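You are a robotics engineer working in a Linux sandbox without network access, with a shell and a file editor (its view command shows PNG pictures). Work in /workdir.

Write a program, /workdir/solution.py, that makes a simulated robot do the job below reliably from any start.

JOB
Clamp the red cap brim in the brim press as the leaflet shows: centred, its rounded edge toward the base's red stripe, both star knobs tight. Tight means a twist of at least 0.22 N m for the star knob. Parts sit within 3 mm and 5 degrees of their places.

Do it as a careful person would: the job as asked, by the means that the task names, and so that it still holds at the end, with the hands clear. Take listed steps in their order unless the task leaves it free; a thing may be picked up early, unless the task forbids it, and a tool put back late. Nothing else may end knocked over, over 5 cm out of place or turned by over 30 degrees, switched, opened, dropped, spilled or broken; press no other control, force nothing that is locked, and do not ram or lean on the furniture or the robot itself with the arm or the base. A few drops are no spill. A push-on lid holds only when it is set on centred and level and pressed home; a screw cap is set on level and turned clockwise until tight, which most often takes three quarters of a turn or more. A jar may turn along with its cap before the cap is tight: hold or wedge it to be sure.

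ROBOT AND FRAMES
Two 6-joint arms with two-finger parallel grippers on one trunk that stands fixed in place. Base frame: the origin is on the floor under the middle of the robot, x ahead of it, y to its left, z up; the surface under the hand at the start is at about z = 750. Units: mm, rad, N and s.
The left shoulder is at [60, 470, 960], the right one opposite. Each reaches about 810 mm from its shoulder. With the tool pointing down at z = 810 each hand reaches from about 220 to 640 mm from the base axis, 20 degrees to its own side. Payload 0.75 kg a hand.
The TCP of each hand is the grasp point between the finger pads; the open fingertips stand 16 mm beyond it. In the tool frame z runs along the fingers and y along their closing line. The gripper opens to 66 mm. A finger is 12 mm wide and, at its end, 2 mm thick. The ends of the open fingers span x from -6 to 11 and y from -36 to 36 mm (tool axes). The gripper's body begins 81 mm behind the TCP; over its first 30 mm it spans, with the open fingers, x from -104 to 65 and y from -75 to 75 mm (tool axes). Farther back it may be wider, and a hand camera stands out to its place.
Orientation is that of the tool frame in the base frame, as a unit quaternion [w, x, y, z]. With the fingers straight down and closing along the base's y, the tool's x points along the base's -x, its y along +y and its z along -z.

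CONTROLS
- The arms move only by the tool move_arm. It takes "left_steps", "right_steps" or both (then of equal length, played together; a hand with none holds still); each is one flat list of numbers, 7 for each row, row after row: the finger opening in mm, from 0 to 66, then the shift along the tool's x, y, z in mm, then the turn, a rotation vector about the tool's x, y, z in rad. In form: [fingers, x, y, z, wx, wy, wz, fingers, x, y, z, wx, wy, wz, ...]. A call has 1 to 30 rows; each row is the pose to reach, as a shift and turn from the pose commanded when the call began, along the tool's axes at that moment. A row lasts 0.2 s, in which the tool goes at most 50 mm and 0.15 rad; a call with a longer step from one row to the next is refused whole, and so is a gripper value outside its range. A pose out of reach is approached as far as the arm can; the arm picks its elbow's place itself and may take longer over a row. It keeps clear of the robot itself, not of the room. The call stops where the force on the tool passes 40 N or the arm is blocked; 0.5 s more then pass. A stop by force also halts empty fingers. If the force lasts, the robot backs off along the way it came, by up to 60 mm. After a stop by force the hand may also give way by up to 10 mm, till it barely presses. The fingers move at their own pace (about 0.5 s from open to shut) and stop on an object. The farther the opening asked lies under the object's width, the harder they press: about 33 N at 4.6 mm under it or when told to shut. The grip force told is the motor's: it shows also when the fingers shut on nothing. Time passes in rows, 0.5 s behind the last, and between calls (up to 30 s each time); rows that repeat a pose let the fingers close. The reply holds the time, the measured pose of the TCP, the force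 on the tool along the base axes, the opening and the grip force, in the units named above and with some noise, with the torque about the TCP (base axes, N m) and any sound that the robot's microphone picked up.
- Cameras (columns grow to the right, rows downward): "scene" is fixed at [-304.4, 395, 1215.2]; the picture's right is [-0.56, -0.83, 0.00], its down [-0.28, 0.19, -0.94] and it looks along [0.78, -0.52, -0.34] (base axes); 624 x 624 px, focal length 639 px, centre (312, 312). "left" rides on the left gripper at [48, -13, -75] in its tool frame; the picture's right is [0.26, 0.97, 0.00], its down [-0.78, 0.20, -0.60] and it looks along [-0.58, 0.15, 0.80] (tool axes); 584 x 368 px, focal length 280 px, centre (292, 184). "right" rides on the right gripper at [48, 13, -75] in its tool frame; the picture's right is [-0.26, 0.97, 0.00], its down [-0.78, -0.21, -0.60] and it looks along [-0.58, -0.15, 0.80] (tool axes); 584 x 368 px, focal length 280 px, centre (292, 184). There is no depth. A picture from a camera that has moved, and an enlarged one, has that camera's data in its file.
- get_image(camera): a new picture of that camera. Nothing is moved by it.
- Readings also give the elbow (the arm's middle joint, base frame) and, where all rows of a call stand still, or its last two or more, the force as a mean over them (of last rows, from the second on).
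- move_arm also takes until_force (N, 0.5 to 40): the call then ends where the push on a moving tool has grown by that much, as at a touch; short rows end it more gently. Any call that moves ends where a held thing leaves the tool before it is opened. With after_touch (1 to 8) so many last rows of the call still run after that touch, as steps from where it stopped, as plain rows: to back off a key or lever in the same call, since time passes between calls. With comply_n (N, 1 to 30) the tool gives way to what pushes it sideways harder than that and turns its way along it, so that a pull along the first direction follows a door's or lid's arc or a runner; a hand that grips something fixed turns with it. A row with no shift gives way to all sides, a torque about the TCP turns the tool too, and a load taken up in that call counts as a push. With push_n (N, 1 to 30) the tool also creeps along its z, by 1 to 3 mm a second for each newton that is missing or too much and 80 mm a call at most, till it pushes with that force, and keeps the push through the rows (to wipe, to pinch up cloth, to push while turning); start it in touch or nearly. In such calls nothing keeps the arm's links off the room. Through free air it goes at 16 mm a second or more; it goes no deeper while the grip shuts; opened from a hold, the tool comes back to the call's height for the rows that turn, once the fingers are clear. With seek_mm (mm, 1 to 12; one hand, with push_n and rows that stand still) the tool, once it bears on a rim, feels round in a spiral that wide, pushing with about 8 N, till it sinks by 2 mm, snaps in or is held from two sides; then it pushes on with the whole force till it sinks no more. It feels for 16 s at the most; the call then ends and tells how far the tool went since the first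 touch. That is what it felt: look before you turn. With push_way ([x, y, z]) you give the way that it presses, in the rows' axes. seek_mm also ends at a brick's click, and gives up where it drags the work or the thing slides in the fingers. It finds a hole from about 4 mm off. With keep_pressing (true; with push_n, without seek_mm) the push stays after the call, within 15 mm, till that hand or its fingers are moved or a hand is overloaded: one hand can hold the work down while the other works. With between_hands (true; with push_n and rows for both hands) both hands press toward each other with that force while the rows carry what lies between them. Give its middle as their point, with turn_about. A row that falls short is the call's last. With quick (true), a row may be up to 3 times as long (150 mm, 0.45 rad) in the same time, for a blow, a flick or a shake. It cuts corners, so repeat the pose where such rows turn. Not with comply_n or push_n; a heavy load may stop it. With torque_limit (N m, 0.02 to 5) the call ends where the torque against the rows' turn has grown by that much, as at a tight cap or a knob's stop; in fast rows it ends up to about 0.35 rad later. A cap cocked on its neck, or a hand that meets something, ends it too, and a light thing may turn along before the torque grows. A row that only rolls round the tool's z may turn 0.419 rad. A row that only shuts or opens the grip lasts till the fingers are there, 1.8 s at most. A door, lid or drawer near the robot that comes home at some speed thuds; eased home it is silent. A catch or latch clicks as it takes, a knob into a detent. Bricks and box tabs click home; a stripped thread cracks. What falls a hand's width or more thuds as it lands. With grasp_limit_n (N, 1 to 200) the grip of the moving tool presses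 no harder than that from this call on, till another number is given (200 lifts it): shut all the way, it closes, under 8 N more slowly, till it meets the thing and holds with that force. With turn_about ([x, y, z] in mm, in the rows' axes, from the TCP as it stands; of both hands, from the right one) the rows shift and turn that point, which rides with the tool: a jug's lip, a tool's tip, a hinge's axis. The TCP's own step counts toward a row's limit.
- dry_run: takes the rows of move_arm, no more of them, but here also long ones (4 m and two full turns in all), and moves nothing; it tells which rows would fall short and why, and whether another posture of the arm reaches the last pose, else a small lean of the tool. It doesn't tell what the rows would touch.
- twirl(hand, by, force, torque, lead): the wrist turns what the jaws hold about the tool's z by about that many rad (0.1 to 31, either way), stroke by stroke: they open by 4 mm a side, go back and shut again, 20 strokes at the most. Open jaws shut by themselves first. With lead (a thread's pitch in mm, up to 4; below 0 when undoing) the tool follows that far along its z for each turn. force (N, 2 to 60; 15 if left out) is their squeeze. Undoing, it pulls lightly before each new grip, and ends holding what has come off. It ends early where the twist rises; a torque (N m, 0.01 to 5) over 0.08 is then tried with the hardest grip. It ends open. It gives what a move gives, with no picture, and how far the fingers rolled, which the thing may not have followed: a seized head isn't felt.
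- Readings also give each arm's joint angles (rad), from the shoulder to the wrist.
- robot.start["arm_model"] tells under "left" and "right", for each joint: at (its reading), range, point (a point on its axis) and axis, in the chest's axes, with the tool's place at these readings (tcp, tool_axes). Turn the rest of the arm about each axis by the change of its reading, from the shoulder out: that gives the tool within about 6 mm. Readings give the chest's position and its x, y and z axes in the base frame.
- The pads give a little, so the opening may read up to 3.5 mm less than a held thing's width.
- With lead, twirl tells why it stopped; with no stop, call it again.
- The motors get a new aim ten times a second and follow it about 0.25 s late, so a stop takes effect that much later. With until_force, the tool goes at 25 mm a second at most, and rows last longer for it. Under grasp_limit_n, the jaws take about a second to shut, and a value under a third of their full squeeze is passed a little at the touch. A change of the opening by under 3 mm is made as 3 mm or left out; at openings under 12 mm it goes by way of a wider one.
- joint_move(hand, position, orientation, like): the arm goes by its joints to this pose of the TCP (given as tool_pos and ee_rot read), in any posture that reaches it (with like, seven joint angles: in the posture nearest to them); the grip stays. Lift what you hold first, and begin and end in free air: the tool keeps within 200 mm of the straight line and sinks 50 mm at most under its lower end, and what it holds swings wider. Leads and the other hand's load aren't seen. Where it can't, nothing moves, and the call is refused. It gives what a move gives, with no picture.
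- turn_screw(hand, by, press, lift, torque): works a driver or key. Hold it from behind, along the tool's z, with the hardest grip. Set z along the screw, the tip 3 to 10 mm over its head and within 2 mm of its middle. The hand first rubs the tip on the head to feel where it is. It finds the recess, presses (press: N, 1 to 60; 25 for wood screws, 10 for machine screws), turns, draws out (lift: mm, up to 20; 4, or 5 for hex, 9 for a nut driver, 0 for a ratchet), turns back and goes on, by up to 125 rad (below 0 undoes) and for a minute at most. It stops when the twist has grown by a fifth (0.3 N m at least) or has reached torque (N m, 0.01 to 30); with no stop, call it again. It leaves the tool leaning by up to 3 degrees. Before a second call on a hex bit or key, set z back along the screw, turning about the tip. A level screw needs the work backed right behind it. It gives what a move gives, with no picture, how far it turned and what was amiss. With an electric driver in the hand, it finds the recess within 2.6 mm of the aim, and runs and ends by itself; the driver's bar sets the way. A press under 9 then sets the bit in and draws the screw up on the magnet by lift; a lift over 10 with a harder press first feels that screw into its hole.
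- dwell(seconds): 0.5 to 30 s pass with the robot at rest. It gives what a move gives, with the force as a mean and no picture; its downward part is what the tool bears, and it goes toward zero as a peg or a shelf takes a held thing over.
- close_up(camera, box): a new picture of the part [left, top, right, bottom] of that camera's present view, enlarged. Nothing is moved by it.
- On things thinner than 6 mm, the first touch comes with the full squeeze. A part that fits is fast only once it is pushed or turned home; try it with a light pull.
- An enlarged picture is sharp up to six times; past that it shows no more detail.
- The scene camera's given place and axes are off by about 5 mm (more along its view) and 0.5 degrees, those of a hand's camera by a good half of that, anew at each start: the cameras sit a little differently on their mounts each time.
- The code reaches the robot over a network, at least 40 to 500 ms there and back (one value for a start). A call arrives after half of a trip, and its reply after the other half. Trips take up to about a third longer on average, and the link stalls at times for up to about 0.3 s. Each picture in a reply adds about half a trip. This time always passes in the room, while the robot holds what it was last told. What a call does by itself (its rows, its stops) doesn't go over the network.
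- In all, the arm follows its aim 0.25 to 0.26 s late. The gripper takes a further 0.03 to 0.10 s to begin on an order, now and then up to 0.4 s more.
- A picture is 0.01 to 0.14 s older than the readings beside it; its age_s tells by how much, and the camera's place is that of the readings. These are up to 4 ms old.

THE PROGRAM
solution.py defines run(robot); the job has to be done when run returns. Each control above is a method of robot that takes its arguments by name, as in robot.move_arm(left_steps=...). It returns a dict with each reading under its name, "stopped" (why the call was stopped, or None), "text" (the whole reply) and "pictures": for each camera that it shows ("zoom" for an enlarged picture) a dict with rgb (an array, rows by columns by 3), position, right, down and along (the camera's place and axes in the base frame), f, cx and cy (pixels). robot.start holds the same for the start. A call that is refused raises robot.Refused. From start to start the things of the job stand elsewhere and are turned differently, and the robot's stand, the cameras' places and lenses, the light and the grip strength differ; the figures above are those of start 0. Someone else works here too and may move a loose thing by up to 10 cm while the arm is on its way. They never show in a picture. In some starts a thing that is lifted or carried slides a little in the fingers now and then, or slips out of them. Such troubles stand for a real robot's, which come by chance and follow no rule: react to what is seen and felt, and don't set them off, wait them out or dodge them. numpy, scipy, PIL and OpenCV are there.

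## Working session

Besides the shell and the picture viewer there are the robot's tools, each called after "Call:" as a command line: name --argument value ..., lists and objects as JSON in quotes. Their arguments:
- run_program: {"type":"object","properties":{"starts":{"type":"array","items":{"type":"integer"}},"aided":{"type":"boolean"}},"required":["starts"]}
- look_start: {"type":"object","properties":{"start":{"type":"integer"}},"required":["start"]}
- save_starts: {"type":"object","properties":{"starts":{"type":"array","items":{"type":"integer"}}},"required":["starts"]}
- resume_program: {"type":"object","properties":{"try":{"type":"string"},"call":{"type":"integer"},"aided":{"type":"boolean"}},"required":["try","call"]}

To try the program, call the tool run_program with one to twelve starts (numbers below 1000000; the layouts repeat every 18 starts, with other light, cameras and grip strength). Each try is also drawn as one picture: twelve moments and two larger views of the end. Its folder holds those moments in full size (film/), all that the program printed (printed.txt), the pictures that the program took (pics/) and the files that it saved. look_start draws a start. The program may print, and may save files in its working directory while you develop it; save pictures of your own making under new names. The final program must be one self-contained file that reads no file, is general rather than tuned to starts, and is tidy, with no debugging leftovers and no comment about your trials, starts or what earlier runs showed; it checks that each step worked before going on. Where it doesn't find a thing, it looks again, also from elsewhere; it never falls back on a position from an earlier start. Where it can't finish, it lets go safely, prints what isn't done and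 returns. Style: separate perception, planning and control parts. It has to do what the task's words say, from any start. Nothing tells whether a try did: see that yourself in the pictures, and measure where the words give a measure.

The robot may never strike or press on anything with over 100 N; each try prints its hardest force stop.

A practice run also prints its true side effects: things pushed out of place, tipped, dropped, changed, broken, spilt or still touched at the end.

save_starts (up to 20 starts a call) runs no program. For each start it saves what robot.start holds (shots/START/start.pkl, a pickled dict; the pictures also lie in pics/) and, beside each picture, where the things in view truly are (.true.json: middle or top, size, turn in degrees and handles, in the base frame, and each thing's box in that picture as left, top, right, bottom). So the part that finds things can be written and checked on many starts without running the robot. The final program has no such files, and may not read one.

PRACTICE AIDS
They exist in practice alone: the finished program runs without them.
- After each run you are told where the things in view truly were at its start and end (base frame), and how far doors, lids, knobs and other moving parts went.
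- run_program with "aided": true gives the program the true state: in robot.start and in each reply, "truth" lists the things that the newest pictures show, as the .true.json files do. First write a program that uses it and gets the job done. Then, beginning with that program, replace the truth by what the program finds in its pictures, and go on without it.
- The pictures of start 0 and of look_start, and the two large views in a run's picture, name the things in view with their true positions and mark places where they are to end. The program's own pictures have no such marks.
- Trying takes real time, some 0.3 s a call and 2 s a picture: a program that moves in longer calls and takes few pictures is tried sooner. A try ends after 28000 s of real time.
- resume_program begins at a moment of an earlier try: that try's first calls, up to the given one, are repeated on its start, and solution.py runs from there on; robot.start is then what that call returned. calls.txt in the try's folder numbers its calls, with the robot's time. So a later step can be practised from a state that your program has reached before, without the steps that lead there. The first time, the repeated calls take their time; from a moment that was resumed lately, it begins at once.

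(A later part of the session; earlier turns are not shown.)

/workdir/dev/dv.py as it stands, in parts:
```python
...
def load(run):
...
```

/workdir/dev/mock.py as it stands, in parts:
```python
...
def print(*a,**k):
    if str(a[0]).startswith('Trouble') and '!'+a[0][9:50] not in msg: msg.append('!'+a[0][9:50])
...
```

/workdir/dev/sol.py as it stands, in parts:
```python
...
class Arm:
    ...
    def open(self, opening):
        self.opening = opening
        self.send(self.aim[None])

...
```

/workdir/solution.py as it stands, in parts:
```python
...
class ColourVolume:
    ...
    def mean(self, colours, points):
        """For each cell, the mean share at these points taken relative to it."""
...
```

Call:
run_program --starts '[330,331,332,333,334,335,336,337,338,339]' --aided false

```text
start 330: the program ran to its end; ended at 1081 s after 462 calls; force stops 0; side effects: none; picture: runs/043_start330/film.png
truly, at the start (base frame, mm): press base middle [373.0, -7.0, 796.0], turned 158.0 degrees; lower mould middle [279.0, 306.0, 781.0], turned -88.0 degrees; cap brim middle [454.0, 201.0, 788.0], turned -86.0 degrees; upper mould middle [439.0, -332.0, 780.0], turned 7.0 degrees; stop sleeve middle [564.0, -227.0, 785.0], turned 70.0 degrees; washer middle [404.0, -216.0, 769.0], turned -83.0 degrees; stop sleeve middle [484.0, -219.0, 785.0], turned 97.0 degrees; washer middle [411.0, -270.0, 769.0], turned -83.0 degrees; star knob middle [304.0, -189.0, 765.0], turned -113.0 degrees; star knob middle [300.0, -286.0, 771.0], turned -140.0 degrees; brim board middle [395.0, 196.0, 777.0], turned -86.0 degrees; clamp board middle [431.0, -273.0, 761.0], turned -83.0 degrees
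truly, at the end (base frame, mm): press base middle [356.0, -45.0, 796.0], turned 140.0 degrees; lower mould middle [356.0, -45.0, 789.0], turned 141.0 degrees; cap brim middle [352.0, -48.0, 798.0], turned 141.0 degrees; upper mould middle [356.0, -44.0, 810.0], turned -40.0 degrees; stop sleeve middle [443.0, -116.0, 791.0], turned -13.0 degrees; washer middle [442.0, -116.0, 833.0], turned -37.0 degrees; stop sleeve middle [270.0, 27.0, 791.0], turned 135.0 degrees; washer middle [269.0, 26.0, 833.0], turned -139.0 degrees; star knob middle [442.0, -116.0, 847.0], turned -108.0 degrees; star knob middle [269.0, 26.0, 847.0], turned -126.0 degrees; box lid middle [563.0, 458.0, 850.0], turned -88.0 degrees; baseball cap middle [594.0, 454.0, 824.0], its own corners [[465.0, 534.0, 788.0], [465.0, 391.0, 777.0], [673.0, 380.0, 810.0], [670.0, 516.0, 832.0]], 71% lying open; baseball cap middle [572.0, 464.0, 799.0], its own corners [[423.0, 530.0, 765.0], [433.0, 380.0, 763.0], [643.0, 388.0, 765.0], [700.0, 557.0, 812.0]], 68% lying open; cap brush middle [509.0, -478.0, 766.0], turned -62.0 degrees; clamp board middle [430.0, -272.0, 761.0], turned -83.0 degrees; storage box middle [563.0, 458.0, 800.0], turned -88.0 degrees
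truly, parts that move: lint roller roll turns from 0 (shut) to 360 (open) degrees: 0 at the start, 0 to 0 on the way, 0 at the end
The brim is clamped.

start 331: the program ran to its end; ended at 1434 s after 631 calls; force stops 0; side effects: none; picture: runs/043_start331/film.png
truly, at the start (base frame, mm): press base middle [560.0, 68.0, 796.0], turned -115.0 degrees; lower mould middle [385.0, 303.0, 783.0], turned 70.0 degrees; cap brim middle [542.0, 322.0, 788.0], turned -92.0 degrees; upper mould middle [463.0, -248.0, 780.0], turned 1.0 degrees; stop sleeve middle [480.0, -161.0, 785.0], turned -14.0 degrees; washer middle [442.0, -128.0, 769.0], turned -89.0 degrees; stop sleeve middle [566.0, -192.0, 785.0], turned -143.0 degrees; washer middle [442.0, -183.0, 769.0], turned -89.0 degrees; star knob middle [272.0, -118.0, 763.0], turned 46.0 degrees; star knob middle [327.0, -184.0, 771.0], turned 130.0 degrees; clamp board middle [463.0, -188.0, 761.0], turned -89.0 degrees; brim board middle [482.0, 325.0, 777.0], turned -92.0 degrees; cap brush middle [559.0, -378.0, 766.0], turned -62.0 degrees
truly, at the end (base frame, mm): press base middle [347.0, 38.0, 796.0], turned -68.0 degrees; lower mould middle [346.0, 37.0, 789.0], turned 112.0 degrees; cap brim middle [351.0, 39.0, 798.0], turned -68.0 degrees; upper mould middle [348.0, 37.0, 810.0], turned 111.0 degrees; washer middle [388.0, -67.0, 833.0], turned -69.0 degrees; stop sleeve middle [306.0, 142.0, 791.0], turned -31.0 degrees; washer middle [306.0, 142.0, 833.0], turned -148.0 degrees; star knob middle [306.0, 142.0, 847.0], turned 54.0 degrees; star knob middle [388.0, -67.0, 847.0], turned 134.0 degrees; brim board middle [482.0, 325.0, 777.0], turned -92.0 degrees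; box lid middle [613.0, 558.0, 850.0], turned -88.0 degrees; cap brush middle [559.0, -378.0, 766.0], turned -62.0 degrees; lint roller roll middle [572.0, -557.0, 776.0], turned to 0.0 degrees (shut 0.0, open 360.0); baseball cap middle [622.0, 564.0, 799.0], its own corners [[473.0, 630.0, 765.0], [483.0, 480.0, 763.0], [693.0, 488.0, 765.0], [750.0, 657.0, 812.0]], 68% lying open
truly, parts that move: lint roller roll turns from 0 (shut) to 360 (open) degrees: 0 at the start, 0 to 0 on the way, 0 at the end
Trouble: the washer is not where it should be.
Trouble: the star knob is not where it should be.
Trouble: the brim is not where it should be.
The brim is clamped.

start 332: the program ran to its end; ended at 1055 s after 541 calls; force stops 0; side effects: none; picture: runs/043_start332/film.png
truly, at the start (base frame, mm): press base middle [494.0, -26.0, 796.0], turned -165.0 degrees; lower mould middle [340.0, 217.0, 783.0], turned -44.0 degrees; cap brim middle [520.0, 207.0, 788.0], turned -88.0 degrees; upper mould middle [471.0, -334.0, 780.0], turned -4.0 degrees; stop sleeve middle [596.0, -155.0, 760.0], turned 178.0 degrees; washer middle [459.0, -213.0, 769.0], turned -94.0 degrees; stop sleeve middle [307.0, -199.0, 777.0], turned 10.0 degrees; washer middle [455.0, -268.0, 769.0], turned -94.0 degrees; star knob middle [379.0, -208.0, 771.0], turned -94.0 degrees; star knob middle [676.0, -285.0, 763.0], turned 14.0 degrees; clamp board middle [475.0, -274.0, 761.0], turned -94.0 degrees; brim board middle [460.0, 206.0, 777.0], turned -88.0 degrees; cap brush middle [559.0, -478.0, 766.0], turned -62.0 degrees
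truly, at the end (base frame, mm): press base middle [397.0, -73.0, 796.0], turned 150.0 degrees; lower mould middle [397.0, -73.0, 789.0], turned -30.0 degrees; cap brim middle [394.0, -78.0, 798.0], turned 150.0 degrees; upper mould middle [396.0, -73.0, 810.0], turned -30.0 degrees; stop sleeve middle [300.0, -17.0, 791.0], turned -20.0 degrees; washer middle [494.0, -129.0, 833.0], turned -33.0 degrees; stop sleeve middle [494.0, -128.0, 791.0], turned 10.0 degrees; washer middle [300.0, -17.0, 833.0], turned -47.0 degrees; star knob middle [494.0, -128.0, 847.0], turned -55.0 degrees; star knob middle [300.0, -17.0, 847.0], turned -26.0 degrees; box lid middle [613.0, 458.0, 850.0], turned -88.0 degrees; baseball cap middle [644.0, 455.0, 824.0], its own corners [[515.0, 534.0, 788.0], [515.0, 391.0, 777.0], [723.0, 380.0, 810.0], [720.0, 516.0, 832.0]], 71% lying open; clamp board middle [474.0, -275.0, 761.0], turned -94.0 degrees; baseball cap middle [622.0, 464.0, 799.0], its own corners [[473.0, 530.0, 765.0], [483.0, 380.0, 763.0], [693.0, 388.0, 765.0], [750.0, 557.0, 812.0]], 68% lying open; baseball cap middle [619.0, 464.0, 796.0], its own corners [[483.0, 536.0, 756.0], [489.0, 382.0, 756.0], [697.0, 403.0, 764.0], [698.0, 539.0, 766.0]], 70% lying open; cap brush middle [559.0, -478.0, 766.0], turned -62.0 degrees
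truly, parts that move: lint roller roll turns from 0 (shut) to 360 (open) degrees: 0 at the start, 0 to 0 on the way, 0 at the end; spray bottle trigger turns from 0 (shut) to 20 (open) degrees: -0 at the start, -0 to -0 on the way, -0 at the end
Trouble: the right arm was stopped: stopped in row 6 (right hand): the arm was blocked; the commanded pose is now the measured one.
Trouble: the star knob is not where it should be.
Trouble: the star knob is not where it should be.
The brim is clamped.

start 333: the program ran to its end; ended at 1091 s after 458 calls; force stops 0; side effects: none; picture: runs/043_start333/film.png
truly, at the start (base frame, mm): press base middle [442.0, 23.0, 796.0], turned -76.0 degrees; lower mould middle [246.0, 216.0, 783.0], turned 93.0 degrees; cap brim middle [408.0, 269.0, 788.0], turned -94.0 degrees; upper mould middle [432.0, -296.0, 776.0], turned 178.0 degrees; stop sleeve middle [523.0, -172.0, 777.0], turned 38.0 degrees; washer middle [333.0, -169.0, 769.0], turned -92.0 degrees; stop sleeve middle [227.0, -166.0, 785.0], turned -6.0 degrees; washer middle [330.0, -224.0, 769.0], turned -92.0 degrees; star knob middle [402.0, -177.0, 771.0], turned -171.0 degrees; star knob middle [217.0, -223.0, 771.0], turned 132.0 degrees; brim board middle [348.0, 273.0, 777.0], turned -94.0 degrees; clamp board middle [350.0, -230.0, 761.0], turned -92.0 degrees; brim press leaflet middle [704.0, 8.0, 883.0], turned -101.0 degrees
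truly, at the end (base frame, mm): press base middle [343.0, -25.0, 796.0], turned -31.0 degrees; lower mould middle [343.0, -25.0, 789.0], turned 149.0 degrees; cap brim middle [346.0, -21.0, 798.0], turned -31.0 degrees; upper mould middle [344.0, -25.0, 810.0], turned 149.0 degrees; stop sleeve middle [248.0, 34.0, 791.0], turned -113.0 degrees; washer middle [439.0, -83.0, 833.0], turned -107.0 degrees; stop sleeve middle [439.0, -82.0, 791.0], turned -112.0 degrees; washer middle [247.0, 33.0, 833.0], turned -48.0 degrees; star knob middle [247.0, 34.0, 847.0], turned -101.0 degrees; star knob middle [439.0, -83.0, 847.0], turned 170.0 degrees; box lid middle [513.0, 508.0, 850.0], turned -88.0 degrees; baseball cap middle [544.0, 504.0, 824.0], its own corners [[415.0, 584.0, 788.0], [415.0, 441.0, 777.0], [623.0, 430.0, 810.0], [620.0, 566.0, 832.0]], 71% lying open; baseball cap middle [522.0, 514.0, 799.0], its own corners [[373.0, 580.0, 765.0], [383.0, 430.0, 763.0], [593.0, 438.0, 765.0], [650.0, 607.0, 812.0]], 68% lying open; cap brush middle [459.0, -428.0, 766.0], turned -62.0 degrees; storage box middle [513.0, 508.0, 800.0], turned -88.0 degrees; brim board middle [348.0, 273.0, 777.0], turned -94.0 degrees
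truly, parts that move: lint roller roll turns from 0 (shut) to 360 (open) degrees: 0 at the start, 0 to 0 on the way, 0 at the end
Trouble: the star knob is not where it should be.
The brim is clamped.

start 334: the program ran to its end; ended at 1095 s after 554 calls; force stops 0; side effects: none; picture: runs/043_start334/film.png
truly, at the start (base frame, mm): press base middle [447.0, 76.0, 796.0], turned 152.0 degrees; lower mould middle [384.0, 285.0, 783.0], turned 45.0 degrees; cap brim middle [530.0, 312.0, 788.0], turned -96.0 degrees; upper mould middle [446.0, -223.0, 780.0], turned 4.0 degrees; stop sleeve middle [379.0, -107.0, 785.0], turned -73.0 degrees; washer middle [419.0, -104.0, 769.0], turned -86.0 degrees; stop sleeve middle [615.0, -96.0, 760.0], turned 94.0 degrees; washer middle [422.0, -159.0, 769.0], turned -86.0 degrees; star knob middle [316.0, -107.0, 771.0], turned 16.0 degrees; star knob middle [342.0, -164.0, 771.0], turned -86.0 degrees; clamp board middle [443.0, -163.0, 761.0], turned -86.0 degrees; brim board middle [470.0, 319.0, 777.0], turned -96.0 degrees; cap brush middle [559.0, -378.0, 766.0], turned -62.0 degrees
truly, at the end (base frame, mm): press base middle [414.0, 70.0, 796.0], turned -144.0 degrees; lower mould middle [413.0, 70.0, 789.0], turned 36.0 degrees; cap brim middle [417.0, 68.0, 798.0], turned -144.0 degrees; upper mould middle [413.0, 70.0, 810.0], turned -144.0 degrees; stop sleeve middle [323.0, 4.0, 791.0], turned -38.0 degrees; washer middle [324.0, 4.0, 833.0], turned -36.0 degrees; stop sleeve middle [503.0, 136.0, 791.0], turned 34.0 degrees; washer middle [504.0, 136.0, 833.0], turned -101.0 degrees; star knob middle [504.0, 136.0, 847.0], turned -2.0 degrees; star knob middle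 [324.0, 4.0, 847.0], turned -92.0 degrees; brim board middle [470.0, 319.0, 777.0], turned -96.0 degrees; box lid middle [613.0, 558.0, 850.0], turned -88.0 degrees; cap brush middle [559.0, -378.0, 766.0], turned -62.0 degrees; baseball cap middle [644.0, 555.0, 824.0], its own corners [[515.0, 634.0, 788.0], [515.0, 491.0, 777.0], [723.0, 480.0, 810.0], [720.0, 616.0, 832.0]], 71% lying open; lint roller roll middle [572.0, -557.0, 776.0], turned to 0.0 degrees (shut 0.0, open 360.0); baseball cap middle [622.0, 564.0, 799.0], its own corners [[473.0, 630.0, 765.0], [483.0, 480.0, 763.0], [693.0, 488.0, 765.0], [750.0, 657.0, 812.0]], 68% lying open
truly, parts that move: lint roller roll turns from 0 (shut) to 360 (open) degrees: 0 at the start, 0 to 0 on the way, 0 at the end
The brim is clamped.

start 335: the program ran to its end; ended at 1136 s after 531 calls; force stops 0; side effects: none; picture: runs/043_start335/film.png
truly, at the start (base frame, mm): press base middle [477.0, 172.0, 796.0], turned 16.0 degrees; lower mould middle [318.0, 429.0, 779.0], turned -95.0 degrees; cap brim middle [530.0, 365.0, 788.0], turned -90.0 degrees; upper mould middle [465.0, -195.0, 780.0], turned 0.0 degrees; stop sleeve middle [588.0, -39.0, 777.0], turned 31.0 degrees; washer middle [445.0, -75.0, 769.0], turned -90.0 degrees; stop sleeve middle [623.0, -79.0, 777.0], turned -94.0 degrees; washer middle [445.0, -130.0, 769.0], turned -90.0 degrees; star knob middle [330.0, -75.0, 771.0], turned 38.0 degrees; star knob middle [253.0, -127.0, 763.0], turned 96.0 degrees; clamp board middle [465.0, -135.0, 761.0], turned -90.0 degrees; brim board middle [470.0, 365.0, 777.0], turned -90.0 degrees; cap brush middle [559.0, -328.0, 766.0], turned -62.0 degrees
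truly, at the end (base frame, mm): press base middle [392.0, 94.0, 796.0], turned 38.0 degrees; lower mould middle [392.0, 94.0, 789.0], turned -142.0 degrees; cap brim middle [388.0, 98.0, 798.0], turned 38.0 degrees; upper mould middle [392.0, 94.0, 810.0], turned 38.0 degrees; stop sleeve middle [304.0, 24.0, 791.0], turned 83.0 degrees; washer middle [304.0, 24.0, 833.0], turned -67.0 degrees; stop sleeve middle [480.0, 163.0, 791.0], turned -86.0 degrees; washer middle [480.0, 163.0, 833.0], turned -25.0 degrees; star knob middle [480.0, 163.0, 847.0], turned 43.0 degrees; star knob middle [304.0, 24.0, 847.0], turned 134.0 degrees; brim board middle [470.0, 365.0, 777.0], turned -90.0 degrees; lint roller roll middle [572.0, -507.0, 776.0], turned to 0.0 degrees (shut 0.0, open 360.0); box lid middle [613.0, 608.0, 850.0], turned -88.0 degrees; cap brush middle [559.0, -328.0, 766.0], turned -62.0 degrees; lint roller middle [565.0, -558.0, 776.0], turned 82.0 degrees
truly, parts that move: lint roller roll turns from 0 (shut) to 360 (open) degrees: 0 at the start, 0 to 0 on the way, 0 at the end
Trouble: the washer is not where it should be.
The brim is clamped.

start 336: the program ran to its end; ended at 1281 s after 598 calls; force stops 0; side effects: none; picture: runs/043_start336/film.png
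truly, at the start (base frame, mm): press base middle [386.0, 123.0, 796.0], turned -169.0 degrees; lower mould middle [292.0, 339.0, 783.0], turned 61.0 degrees; cap brim middle [486.0, 315.0, 788.0], turned -91.0 degrees; upper mould middle [415.0, -245.0, 780.0], turned 0.0 degrees; stop sleeve middle [445.0, -133.0, 785.0], turned 157.0 degrees; washer middle [395.0, -125.0, 769.0], turned -90.0 degrees; stop sleeve middle [574.0, -182.0, 777.0], turned -124.0 degrees; washer middle [395.0, -180.0, 769.0], turned -90.0 degrees; star knob middle [541.0, -126.0, 771.0], turned 68.0 degrees; star knob middle [343.0, -87.0, 763.0], turned -48.0 degrees; clamp board middle [415.0, -185.0, 761.0], turned -90.0 degrees; brim board middle [426.0, 316.0, 777.0], turned -91.0 degrees; cap brush middle [509.0, -378.0, 766.0], turned -62.0 degrees; brim press leaflet middle [720.0, 95.0, 883.0], turned -97.0 degrees
truly, at the end (base frame, mm): press base middle [351.0, 19.0, 796.0], turned -149.0 degrees; lower mould middle [352.0, 19.0, 789.0], turned -149.0 degrees; cap brim middle [353.0, 15.0, 798.0], turned -149.0 degrees; upper mould middle [352.0, 20.0, 810.0], turned 31.0 degrees; stop sleeve middle [256.0, -38.0, 791.0], turned -173.0 degrees; washer middle [448.0, 76.0, 833.0], turned 110.0 degrees; washer middle [255.0, -39.0, 833.0], turned -39.0 degrees; star knob middle [447.0, 77.0, 847.0], turned 124.0 degrees; star knob middle [255.0, -39.0, 847.0], turned -38.0 degrees; box lid middle [563.0, 558.0, 850.0], turned -88.0 degrees; brim board middle [426.0, 316.0, 777.0], turned -91.0 degrees; baseball cap middle [594.0, 554.0, 824.0], its own corners [[465.0, 634.0, 788.0], [465.0, 491.0, 777.0], [673.0, 480.0, 810.0], [670.0, 616.0, 832.0]], 71% lying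 open; cap brush middle [509.0, -378.0, 766.0], turned -62.0 degrees; baseball cap middle [572.0, 564.0, 799.0], its own corners [[423.0, 630.0, 765.0], [433.0, 480.0, 763.0], [643.0, 488.0, 765.0], [700.0, 657.0, 812.0]], 68% lying open; lint roller roll middle [522.0, -557.0, 776.0], turned to 0.0 degrees (shut 0.0, open 360.0); baseball cap middle [569.0, 564.0, 796.0], its own corners [[433.0, 636.0, 756.0], [439.0, 482.0, 756.0], [647.0, 503.0, 764.0], [648.0, 638.0, 766.0]], 70% lying open
truly, parts that move: lint roller roll turns from 0 (shut) to 360 (open) degrees: 0 at the start, 0 to 0 on the way, 0 at the end
The brim is clamped.

start 337: the program ran to its end; ended at 1010 s after 459 calls; force stops 0; side effects: none; picture: runs/043_start337/film.png
truly, at the start (base frame, mm): press base middle [390.0, 3.0, 796.0], turned 164.0 degrees; lower mould middle [308.0, 183.0, 783.0], turned 19.0 degrees; cap brim middle [452.0, 229.0, 788.0], turned -80.0 degrees; upper mould middle [396.0, -280.0, 780.0], turned 4.0 degrees; stop sleeve middle [571.0, -287.0, 777.0], turned 63.0 degrees; washer middle [368.0, -162.0, 769.0], turned -86.0 degrees; stop sleeve middle [257.0, -180.0, 785.0], turned 60.0 degrees; washer middle [372.0, -216.0, 769.0], turned -86.0 degrees; star knob middle [419.0, -148.0, 771.0], turned 82.0 degrees; star knob middle [478.0, -205.0, 772.0], turned 70.0 degrees; clamp board middle [392.0, -220.0, 761.0], turned -86.0 degrees; brim board middle [393.0, 219.0, 777.0], turned -80.0 degrees; cap brush middle [509.0, -428.0, 766.0], turned -62.0 degrees; brim press leaflet middle [733.0, 97.0, 883.0], turned -78.0 degrees
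truly, at the end (base frame, mm): press base middle [351.0, -24.0, 796.0], turned 149.0 degrees; lower mould middle [350.0, -24.0, 789.0], turned -31.0 degrees; cap brim middle [348.0, -27.0, 798.0], turned 149.0 degrees; upper mould middle [350.0, -23.0, 810.0], turned -31.0 degrees; stop sleeve middle [447.0, -81.0, 791.0], turned 137.0 degrees; washer middle [446.0, -82.0, 833.0], turned -73.0 degrees; stop sleeve middle [254.0, 34.0, 791.0], turned 74.0 degrees; washer middle [254.0, 34.0, 833.0], turned -73.0 degrees; star knob middle [447.0, -81.0, 847.0], turned 81.0 degrees; star knob middle [254.0, 33.0, 847.0], turned 107.0 degrees; box lid middle [563.0, 508.0, 850.0], turned -88.0 degrees; baseball cap middle [594.0, 505.0, 824.0], its own corners [[465.0, 584.0, 788.0], [465.0, 441.0, 777.0], [673.0, 430.0, 810.0], [670.0, 566.0, 832.0]], 71% lying open; cap brush middle [509.0, -428.0, 766.0], turned -62.0 degrees; baseball cap middle [572.0, 514.0, 799.0], its own corners [[423.0, 580.0, 765.0], [433.0, 430.0, 763.0], [643.0, 438.0, 765.0], [700.0, 607.0, 812.0]], 68% lying open; baseball cap middle [569.0, 514.0, 796.0], its own corners [[433.0, 586.0, 756.0], [439.0, 432.0, 756.0], [647.0, 453.0, 764.0], [648.0, 589.0, 766.0]], 70% lying open; storage box middle [563.0, 508.0, 800.0], turned -88.0 degrees
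truly, parts that move: lint roller roll turns from 0 (shut) to 360 (open) degrees: 0 at the start, 0 to 0 on the way, 0 at the end
The brim is clamped.

start 338: the program ran to its end; ended at 1083 s after 537 calls; force stops 0; side effects: none; picture: runs/043_start338/film.png
truly, at the start (base frame, mm): press base middle [432.0, 11.0, 796.0], turned -152.0 degrees; lower mould middle [356.0, 231.0, 783.0], turned -3.0 degrees; cap brim middle [508.0, 221.0, 788.0], turned -95.0 degrees; upper mould middle [465.0, -295.0, 780.0], turned 0.0 degrees; stop sleeve middle [500.0, -231.0, 785.0], turned -72.0 degrees; washer middle [445.0, -175.0, 769.0], turned -90.0 degrees; stop sleeve middle [599.0, -157.0, 785.0], turned -32.0 degrees; washer middle [445.0, -230.0, 769.0], turned -90.0 degrees; star knob middle [334.0, -136.0, 765.0], turned 27.0 degrees; star knob middle [309.0, -226.0, 763.0], turned -160.0 degrees; clamp board middle [465.0, -235.0, 761.0], turned -90.0 degrees; brim board middle [448.0, 226.0, 777.0], turned -95.0 degrees; cap brush middle [559.0, -428.0, 766.0], turned -62.0 degrees
truly, at the end (base frame, mm): press base middle [375.0, -2.0, 796.0], turned 128.0 degrees; lower mould middle [374.0, -2.0, 789.0], turned -52.0 degrees; cap brim middle [370.0, -6.0, 798.0], turned 128.0 degrees; upper mould middle [375.0, -2.0, 810.0], turned 128.0 degrees; stop sleeve middle [443.0, -91.0, 791.0], turned -19.0 degrees; washer middle [307.0, 86.0, 833.0], turned -38.0 degrees; stop sleeve middle [306.0, 86.0, 791.0], turned -10.0 degrees; washer middle [443.0, -91.0, 833.0], turned -83.0 degrees; star knob middle [307.0, 86.0, 847.0], turned -179.0 degrees; star knob middle [443.0, -91.0, 847.0], turned -123.0 degrees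; box lid middle [613.0, 508.0, 850.0], turned -88.0 degrees; baseball cap middle [644.0, 504.0, 824.0], its own corners [[515.0, 584.0, 788.0], [515.0, 441.0, 777.0], [723.0, 430.0, 810.0], [720.0, 566.0, 832.0]], 71% lying open; cap brush middle [559.0, -428.0, 766.0], turned -62.0 degrees; baseball cap middle [622.0, 514.0, 799.0], its own corners [[473.0, 580.0, 765.0], [483.0, 430.0, 763.0], [693.0, 438.0, 765.0], [750.0, 607.0, 812.0]], 68% lying open; baseball cap middle [619.0, 514.0, 796.0], its own corners [[483.0, 586.0, 756.0], [489.0, 432.0, 756.0], [697.0, 453.0, 764.0], [698.0, 588.0, 766.0]], 70% lying open; brim board middle [448.0, 227.0, 777.0], turned -95.0 degrees
truly, parts that move: lint roller roll turns from 0 (shut) to 360 (open) degrees: 0 at the start, 0 to 0 on the way, 0 at the end
The brim is clamped.

start 339: the program ran to its end; ended at 1262 s after 568 calls; force stops 0; side effects: none; picture: runs/043_start339/film.png
truly, at the start (base frame, mm): press base middle [397.0, 22.0, 796.0], turned -174.0 degrees; lower mould middle [265.0, 253.0, 783.0], turned 61.0 degrees; cap brim middle [413.0, 301.0, 788.0], turned -92.0 degrees; upper mould middle [217.0, -126.0, 776.0], turned 85.0 degrees; stop sleeve middle [513.0, -69.0, 760.0], turned 172.0 degrees; washer middle [345.0, -125.0, 769.0], turned -90.0 degrees; stop sleeve middle [397.0, -141.0, 785.0], turned -134.0 degrees; washer middle [345.0, -180.0, 769.0], turned -90.0 degrees; star knob middle [274.0, -161.0, 771.0], turned -162.0 degrees; star knob middle [353.0, -258.0, 771.0], turned -148.0 degrees; clamp board middle [365.0, -185.0, 761.0], turned -90.0 degrees; brim board middle [353.0, 304.0, 777.0], turned -92.0 degrees; brim press leaflet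 middle [683.0, 65.0, 883.0], turned -94.0 degrees; cap brush middle [459.0, -378.0, 766.0], turned -62.0 degrees
truly, at the end (base frame, mm): press base middle [310.0, 30.0, 796.0], turned 134.0 degrees; lower mould middle [310.0, 30.0, 789.0], turned 134.0 degrees; cap brim middle [305.0, 26.0, 798.0], turned 134.0 degrees; upper mould middle [311.0, 30.0, 810.0], turned 134.0 degrees; stop sleeve middle [387.0, -51.0, 791.0], turned 101.0 degrees; washer middle [386.0, -51.0, 833.0], turned -114.0 degrees; stop sleeve middle [232.0, 111.0, 791.0], turned -90.0 degrees; washer middle [232.0, 111.0, 833.0], turned -107.0 degrees; star knob middle [387.0, -51.0, 847.0], turned 85.0 degrees; star knob middle [232.0, 111.0, 847.0], turned -71.0 degrees; box lid middle [513.0, 558.0, 850.0], turned -88.0 degrees; brim board middle [353.0, 304.0, 777.0], turned -92.0 degrees; baseball cap middle [544.0, 554.0, 824.0], its own corners [[415.0, 634.0, 788.0], [415.0, 491.0, 777.0], [623.0, 480.0, 810.0], [620.0, 616.0, 832.0]], 71% lying open; cap brush middle [459.0, -378.0, 766.0], turned -62.0 degrees; lint roller roll middle [472.0, -557.0, 776.0], turned to 0.0 degrees (shut 0.0, open 360.0); storage box middle [513.0, 558.0, 800.0], turned -88.0 degrees
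truly, parts that move: lint roller roll turns from 0 (shut) to 360 (open) degrees: 0 at the start, 0 to 0 on the way, 0 at the end; spray bottle trigger turns from 0 (shut) to 20 (open) degrees: -0 at the start, -0 to -0 on the way, -0 at the end
Trouble: the star knob is not where it should be.
The brim is clamped.
```

```bash
cd /workdir; cmp solution.py final_v4.py && echo same; cat dev/chk.py; python dev/chk.py <<'E'
330 356 -45 140 352 -48 141 356 -45 356 -44
331 347 38 -68 351 39 -68 346 37 348 37
332 397 -73 150 394 -78 150 397 -73 396 -73
333 343 -25 -31 346 -21 -31 343 -25 344 -25
334 414 70 -144 417 68 -144 413 70 413 70
335 392 94 38 388 98 38 392 94 392 94
336 351 19 -149 353 15 -149 352 19 352 20
337 351 -24 149 348 -27 149 350 -24 350 -23
338 375 -2 128 370 -6 128 374 -2 375 -2
339 310 30 134 305 26 134 310 30 311 30
E
python - <<'E'
import cv2,numpy as np,glob
ims=[]
for s in range(330,340):
    f=sorted(glob.glob(f'runs/043_start{s}/film/*.png'))[-1]
    im=cv2.imread(f)
    im=cv2.resize(im,(624,624))[180:624,60:560]
    im=np.clip(im*(110/im.mean()),0,255).astype('uint8')
    im=cv2.resize(im,(400,355));cv2.putText(im,str(s),(5,22),0,.8,(0,255,255),2);ims.append(im)
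ims+= [ims[0]*0]*2
cv2.imwrite('v/a.png',np.vstack([np.hstack(ims[i:i+4]) for i in (0,4,8)]))
E
```

```text
same
"""rows: start bx by yaw  brimx brimy brimyaw lowx lowy upx upy"""
import sys,numpy as np
for l in sys.stdin:
    s,bx,by,a,x,y,b,lx,ly,ux,uy=map(float,l.split());c,n=np.cos(np.radians(a)),np.sin(np.radians(a));R=np.array([[c,n],[-n,c]])
    f=lambda x,y:R@(x-bx,y-by)
    print(int(s),'brim off',(f(x,y)-(0,4.8)).round(1),'turn',b-a,'lower',f(lx,ly).round(1),'upper',f(ux,uy).round(1))
330 brim off [1.1 0.1] turn 1.0 lower [0. 0.] upper [ 0.6 -0.8]
331 brim off [ 0.6 -0.7] turn 0.0 lower [ 0.6 -1.3] upper [1.3 0.6]
332 brim off [0.1 1. ] turn 0.0 lower [0. 0.] upper [0.9 0.5]
333 brim off [0.5 0.2] turn 0.0 lower [0. 0.] upper [0.9 0.5]
334 brim off [-1.3 -1.4] turn 0.0 lower [ 0.8 -0.6] upper [ 0.8 -0.6]
335 brim off [-0.7  0.8] turn 0.0 lower [0. 0.] upper [0. 0.]
336 brim off [ 0.3 -0.3] turn 0.0 lower [-0.9  0.5] upper [-1.4 -0.3]
337 brim off [ 1.  -0.7] turn 0.0 lower [0.9 0.5] upper [ 1.4 -0.3]
338 brim off [-0.1  1.6] turn 0.0 lower [0.6 0.8] upper [0. 0.]
339 brim off [0.6 1.6] turn 0.0 lower [0. 0.] upper [-0.7 -0.7]
```

View /workdir/v/a.png

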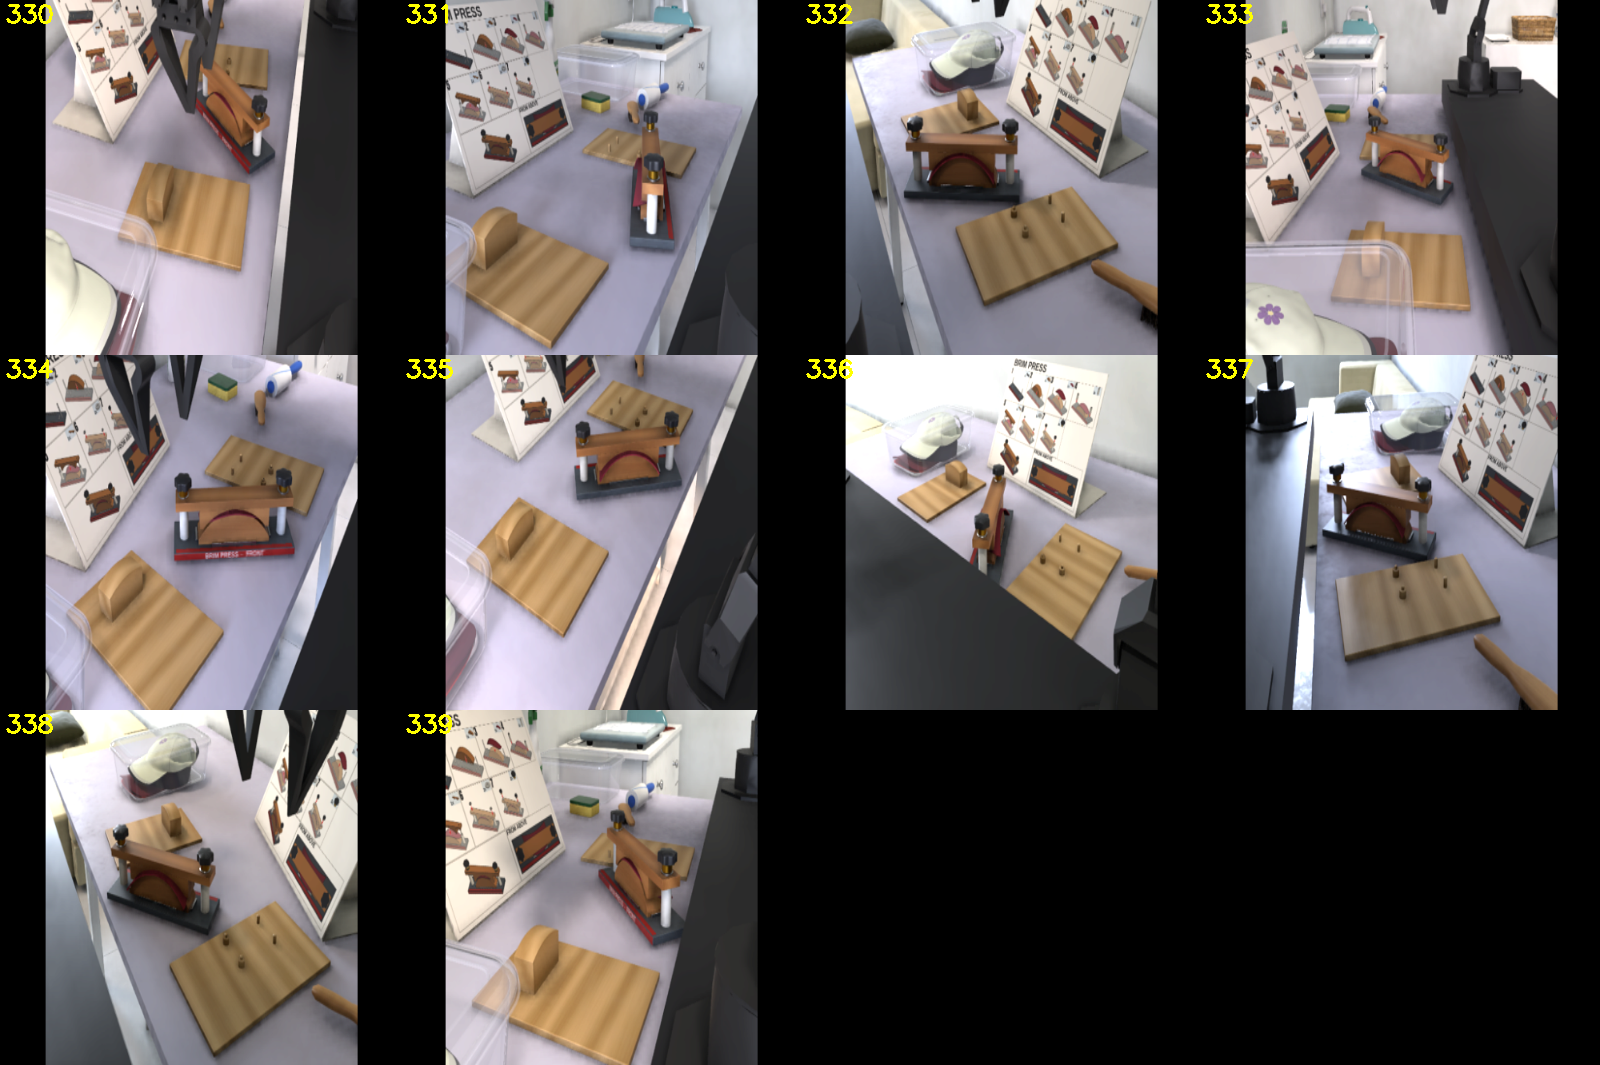

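```bash
cd /workdir; cat runs/043_start332/printed.txt; ls runs/043_start332/pics | head -4; ls runs/043_start332/pics | wc -l; grep -n -i "block\|stop" runs/043_start332/calls.txt | head -20; cat dev/sheet.py; python - <<'E'
import cv2,numpy as np,glob
ims=[]
for s in (331,336):
    fs=sorted(glob.glob(f'runs/043_start{s}/pics/*.png'),key=lambda f:int(f.split('/')[-1].split('_')[0]))[-3:]
    row=[cv2.imread(f) for f in fs]
    for im in row: cv2.putText(im,str(s),(5,22),0,.8,(0,255,255),2)
    ims.append(np.hstack(row))
cv2.imwrite('v/a.png',np.vstack(ims))
E
```

```text
Trouble: the right arm was stopped: stopped in row 6 (right hand): the arm was blocked; the commanded pose is now the measured one.
Trouble: the star knob is not where it should be.
Trouble: the star knob is not where it should be.
The brim is clamped.
000_left.json
000_left.png
000_right.json
000_right.png
330
import sys,glob,cv2,json,numpy as np
run=glob.glob('/workdir/runs/'+sys.argv[1])[0];a,b,st=map(int,sys.argv[2:5])
box=list(map(int,sys.argv[5].split(','))) if len(sys.argv)>5 else [0,0,584,368]
sc=float(sys.argv[6]) if len(sys.argv)>6 else .75
fs=[f for f in sorted(glob.glob(run+'/pics/*.png')) if a<=int(f.split('/')[-1].split('_')[0])<=b][::st]
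ims=[]
for f in fs:
    im=cv2.imread(f)[box[1]:box[3],box[0]:box[2]].astype('f');im=(255*(im/np.quantile(im,.99)).clip(0,1)**.8).astype('uint8')
    im=cv2.resize(im,None,fx=sc,fy=sc,interpolation=cv2.INTER_CUBIC);cv2.putText(im,f.split('/')[-1][:-4],(4,14),0,.5,(0,255,255));ims.append(im)
    j=json.load(open(f[:-3]+'json'));print(f.split('/')[-1],np.round(j.get('position',j.get('pos',0)),1))
n=max(1,1400//ims[0].shape[1]);ims+=[0*ims[0]]*(-len(ims)%n)
cv2.imwrite('/workdir/v/a.png',np.vstack([np.hstack(ims[i:i+n]) for i in range(0,len(ims),n)]))
```

View /workdir/v/a.png

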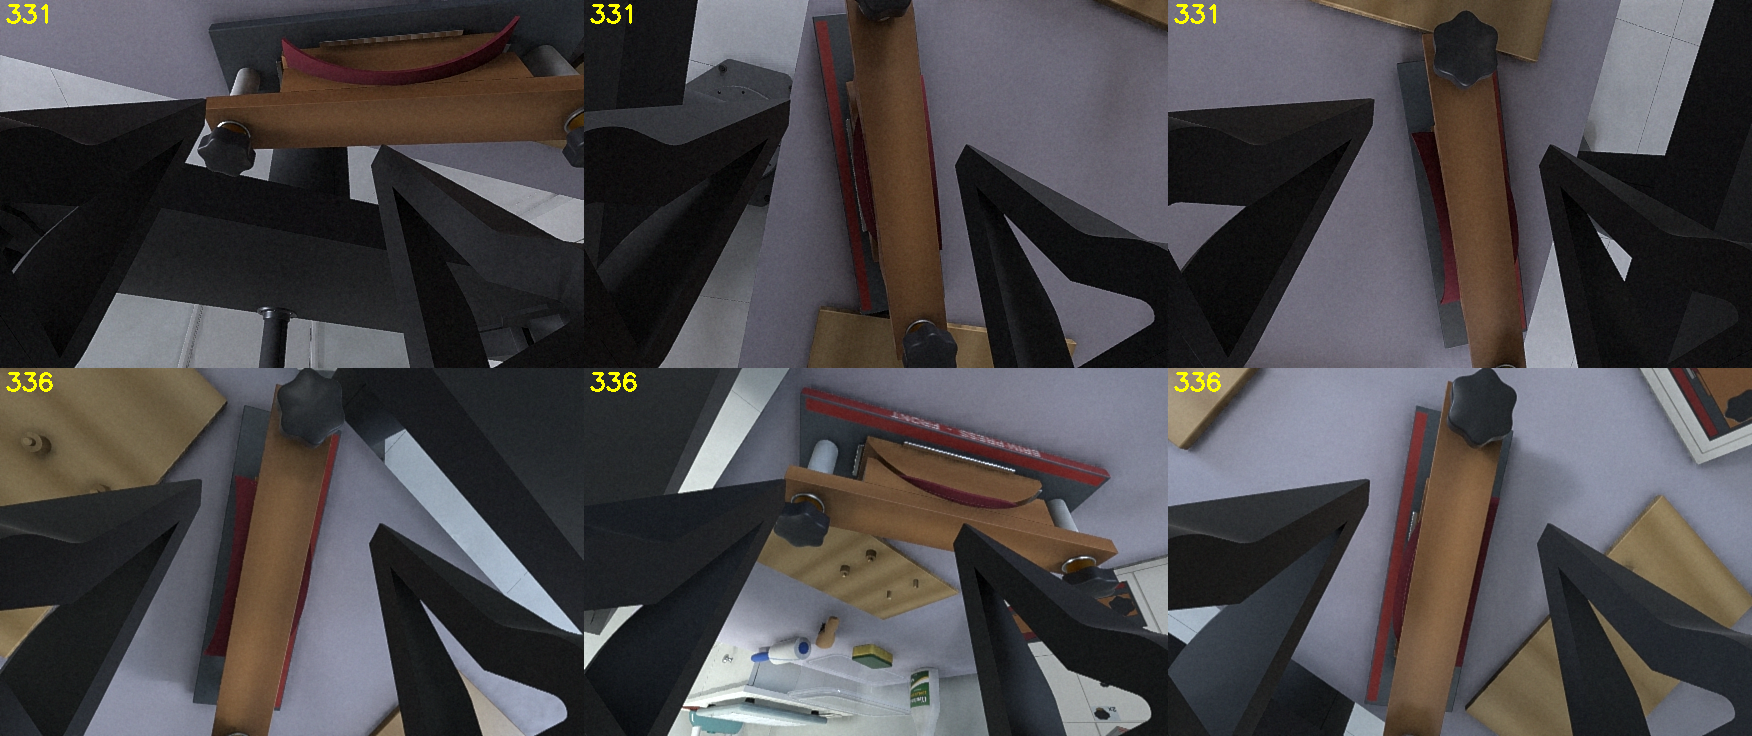

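```bash
cd /workdir; grep -n joint_move runs/043_start332/calls.txt | head -8 | tr '\n' ';'; echo; python - <<'E'
# runs of three or more free looks (move, picture) with a wide jump are searches; list picture numbers and camera heights
import glob,json,numpy as np
for s in (331,332,333,335,339):
    out=[]
    for f in sorted(glob.glob(f'runs/043_start{s}/pics/*.json'),key=lambda f:int(f.split('/')[-1].split('_')[0])):
        j=json.load(open(f));n=f.split('/')[-1][:-5];p=j.get('position',j.get('pos'))
        out.append((int(n.split('_')[0]),n.split('_')[1][0],p[2]))
    runs=[];cur=[]
    for o in out:
        if o[2]>975: cur.append(o)
        else:
            if len(cur)>=3: runs.append((cur[0][0],cur[-1][0],cur[0][1]))
            cur=[]
    print(s,len(out),runs)
E
```

```text
1:1 1.8 s joint_move;2:2 3.1 s joint_move;76:76 188.1 s joint_move;103:103 239.7 s joint_move;263:263 508.9 s joint_move;291:291 563.2 s joint_move;424:424 822.4 s joint_move;528:528 1026.3 s joint_move;
331 201 [(0, 50, 'l'), (73, 79, 'l'), (99, 107, 'l'), (126, 133, 'l'), (148, 154, 'l'), (199, 208, 'l'), (363, 369, 'r'), (536, 541, 'r'), (577, 596, 'l')]
332 165 [(0, 54, 'l'), (72, 78, 'r'), (117, 122, 'r'), (300, 304, 'r'), (330, 334, 'r'), (489, 495, 'r')]
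333 141 [(0, 58, 'l'), (80, 87, 'l'), (383, 387, 'r'), (410, 417, 'r')]
335 164 [(0, 54, 'l'), (59, 68, 'r'), (89, 94, 'l'), (253, 259, 'r'), (482, 489, 'r')]
339 172 [(0, 55, 'l'), (70, 75, 'l'), (94, 99, 'l'), (121, 129, 'l'), (142, 149, 'l'), (167, 172, 'l'), (250, 254, 'r'), (277, 281, 'r'), (403, 417, 'l'), (518, 524, 'r')]
```

```bash
cd /workdir; sed -n '70,78p;96,108p' runs/043_start332/calls.txt | tr '\n' ';'; python dev/sheet.py 043_start332 55 118 2 0,0,584,368 0.58 | tr '\n' ';'
```

```text
70 178.9 s move_arm;71 180.6 s move_arm;72 182.4 s move_arm;73 183.8 s move_arm;74 184.8 s move_arm;75 187.1 s move_arm;76 188.1 s joint_move;77 192.3 s move_arm;78 192.4 s get_image;96 225.0 s move_arm;97 225.1 s get_image;98 226.8 s move_arm;99 226.9 s get_image;100 230.5 s move_arm;101 230.6 s get_image;102 238.9 s move_arm;103 239.7 s joint_move;104 242.7 s move_arm;105 242.8 s get_image;106 245.3 s move_arm;107 245.4 s get_image;108 247.8 s move_arm;057_right.png [352.1 -87.  922.8];076_right.png [ 461.4   15.6 1002.5];081_right.png [412.7 -68.7 954.2];096_right.png [ 374.2  -65.2 1008.8];100_right.png [386.5 -17.7 941.8];117_right.png [ 290.8  -55.4 1007.9];
```

View /workdir/v/a.png

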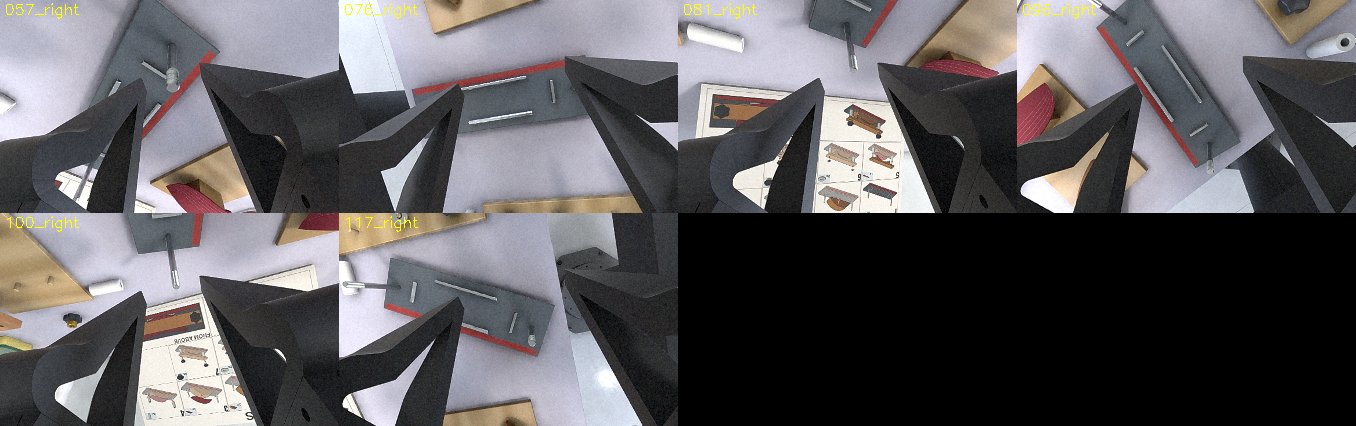

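```bash
cd /workdir; sed -n '254,268p;283,296p' runs/043_start332/calls.txt | tr '\n' ';'; python dev/sheet.py 043_start332 240 345 1 0,0,584,368 0.4 | cut -d' ' -f1 | tr '\n' ';'
```

```text
254 494.8 s get_image;255 496.4 s move_arm;256 498.2 s move_arm;257 498.4 s get_image;258 503.1 s move_arm;259 503.1 s get_image;260 505.4 s move_arm;261 505.4 s get_image;262 507.9 s move_arm;263 508.9 s joint_move;264 511.8 s move_arm;265 511.9 s get_image;266 514.1 s move_arm;267 514.1 s get_image;268 517.1 s move_arm;283 544.5 s get_image;284 550.2 s move_arm;285 550.3 s get_image;286 552.1 s move_arm;287 552.2 s get_image;288 559.5 s move_arm;289 559.6 s get_image;290 562.1 s move_arm;291 563.2 s joint_move;292 567.1 s move_arm;293 567.1 s get_image;294 570.8 s move_arm;295 570.9 s get_image;296 574.5 s move_arm;240_right.png;241_left.png;243_right.png;244_left.png;248_right.png;252_right.png;254_right.png;256_right.png;258_right.png;262_right.png;264_right.png;266_right.png;269_right.png;271_right.png;274_right.png;276_right.png;278_right.png;282_right.png;284_right.png;286_right.png;289_right.png;292_right.png;294_right.png;296_right.png;300_right.png;302_right.png;304_right.png;307_right.png;309_right.png;313_right.png;315_right.png;319_right.png;321_right.png;324_right.png;326_right.png;330_right.png;332_right.png;334_right.png;337_right.png;339_right.png;343_right.png;345_right.png;
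```

View /workdir/v/a.png

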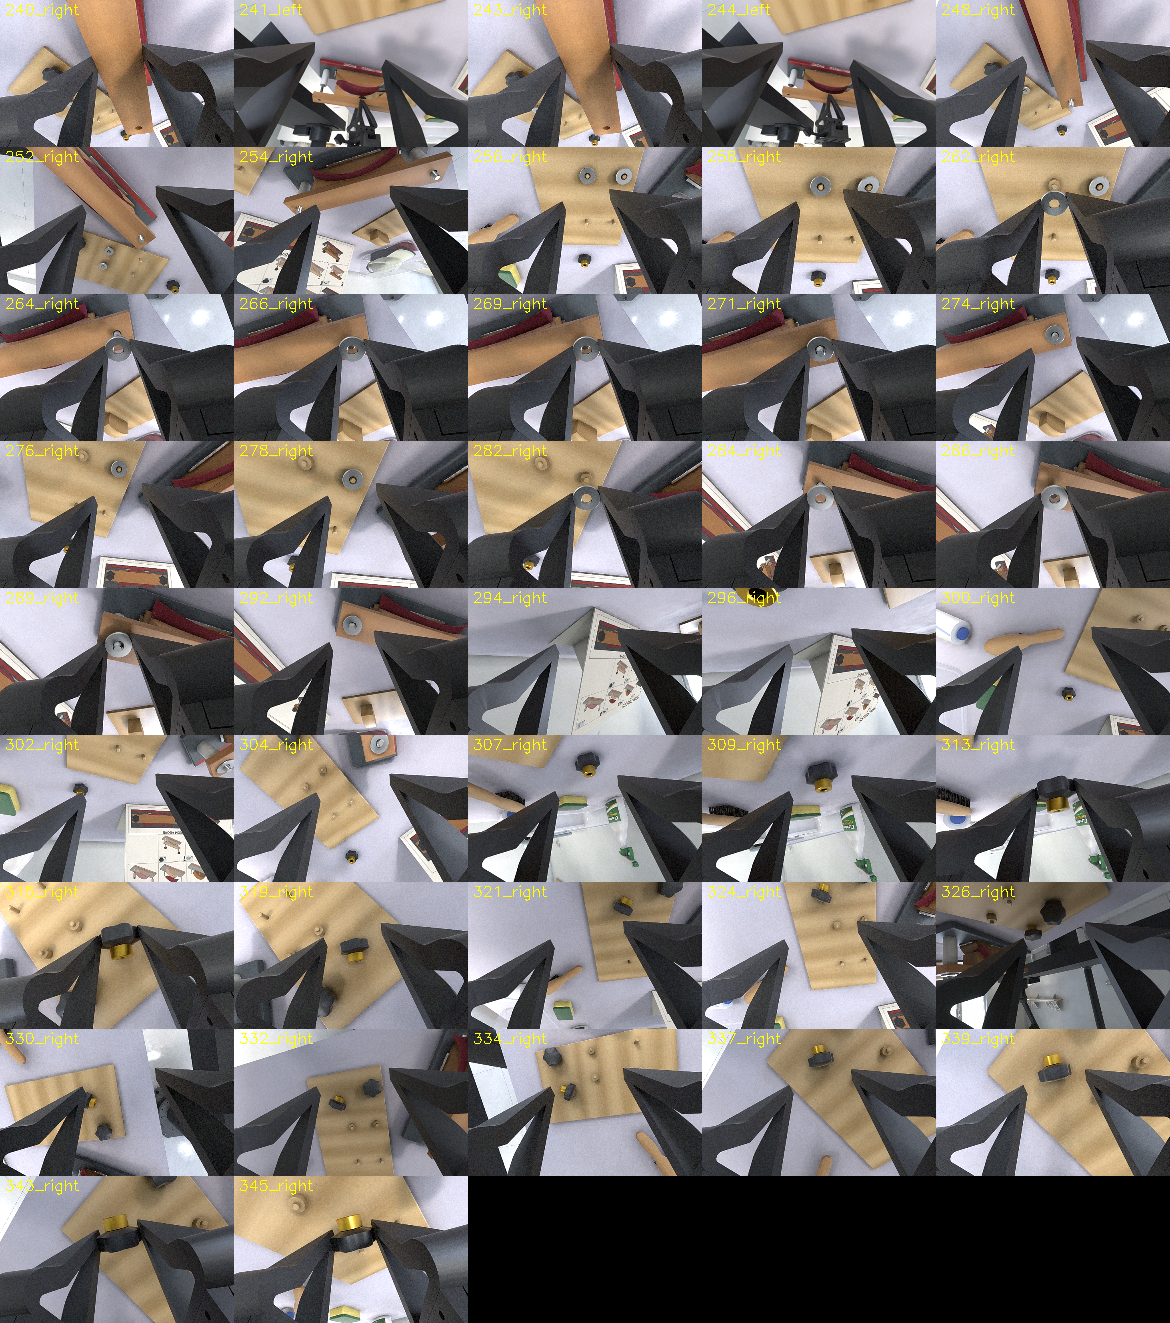

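```bash
cd /workdir; python - <<'E'
import cv2,numpy as np,glob
rows=[]
for s,n in ((331,363),(331,536),(333,383),(333,410),(335,253),(335,482),(339,403),(339,518)):
    fs=sorted(glob.glob(f'runs/043_start{s}/pics/*.png'),key=lambda f:int(f.split('/')[-1].split('_')[0]))
    i=next(k for k,f in enumerate(fs) if int(f.split('/')[-1].split('_')[0])>=n)
    row=[]
    for f in fs[i-4:i+2]:
        im=cv2.imread(f).astype('f');im=(255*(im/np.quantile(im,.99)).clip(0,1)**.8).astype('uint8')
        im=cv2.resize(im,(280,176),interpolation=cv2.INTER_AREA);cv2.putText(im,f'{s} '+f.split('/')[-1][:-4],(4,14),0,.5,(0,255,255));row.append(im)
    rows.append(np.hstack(row))
cv2.imwrite('v/a.png',np.vstack(rows))
E
```

```text
(no output)
```

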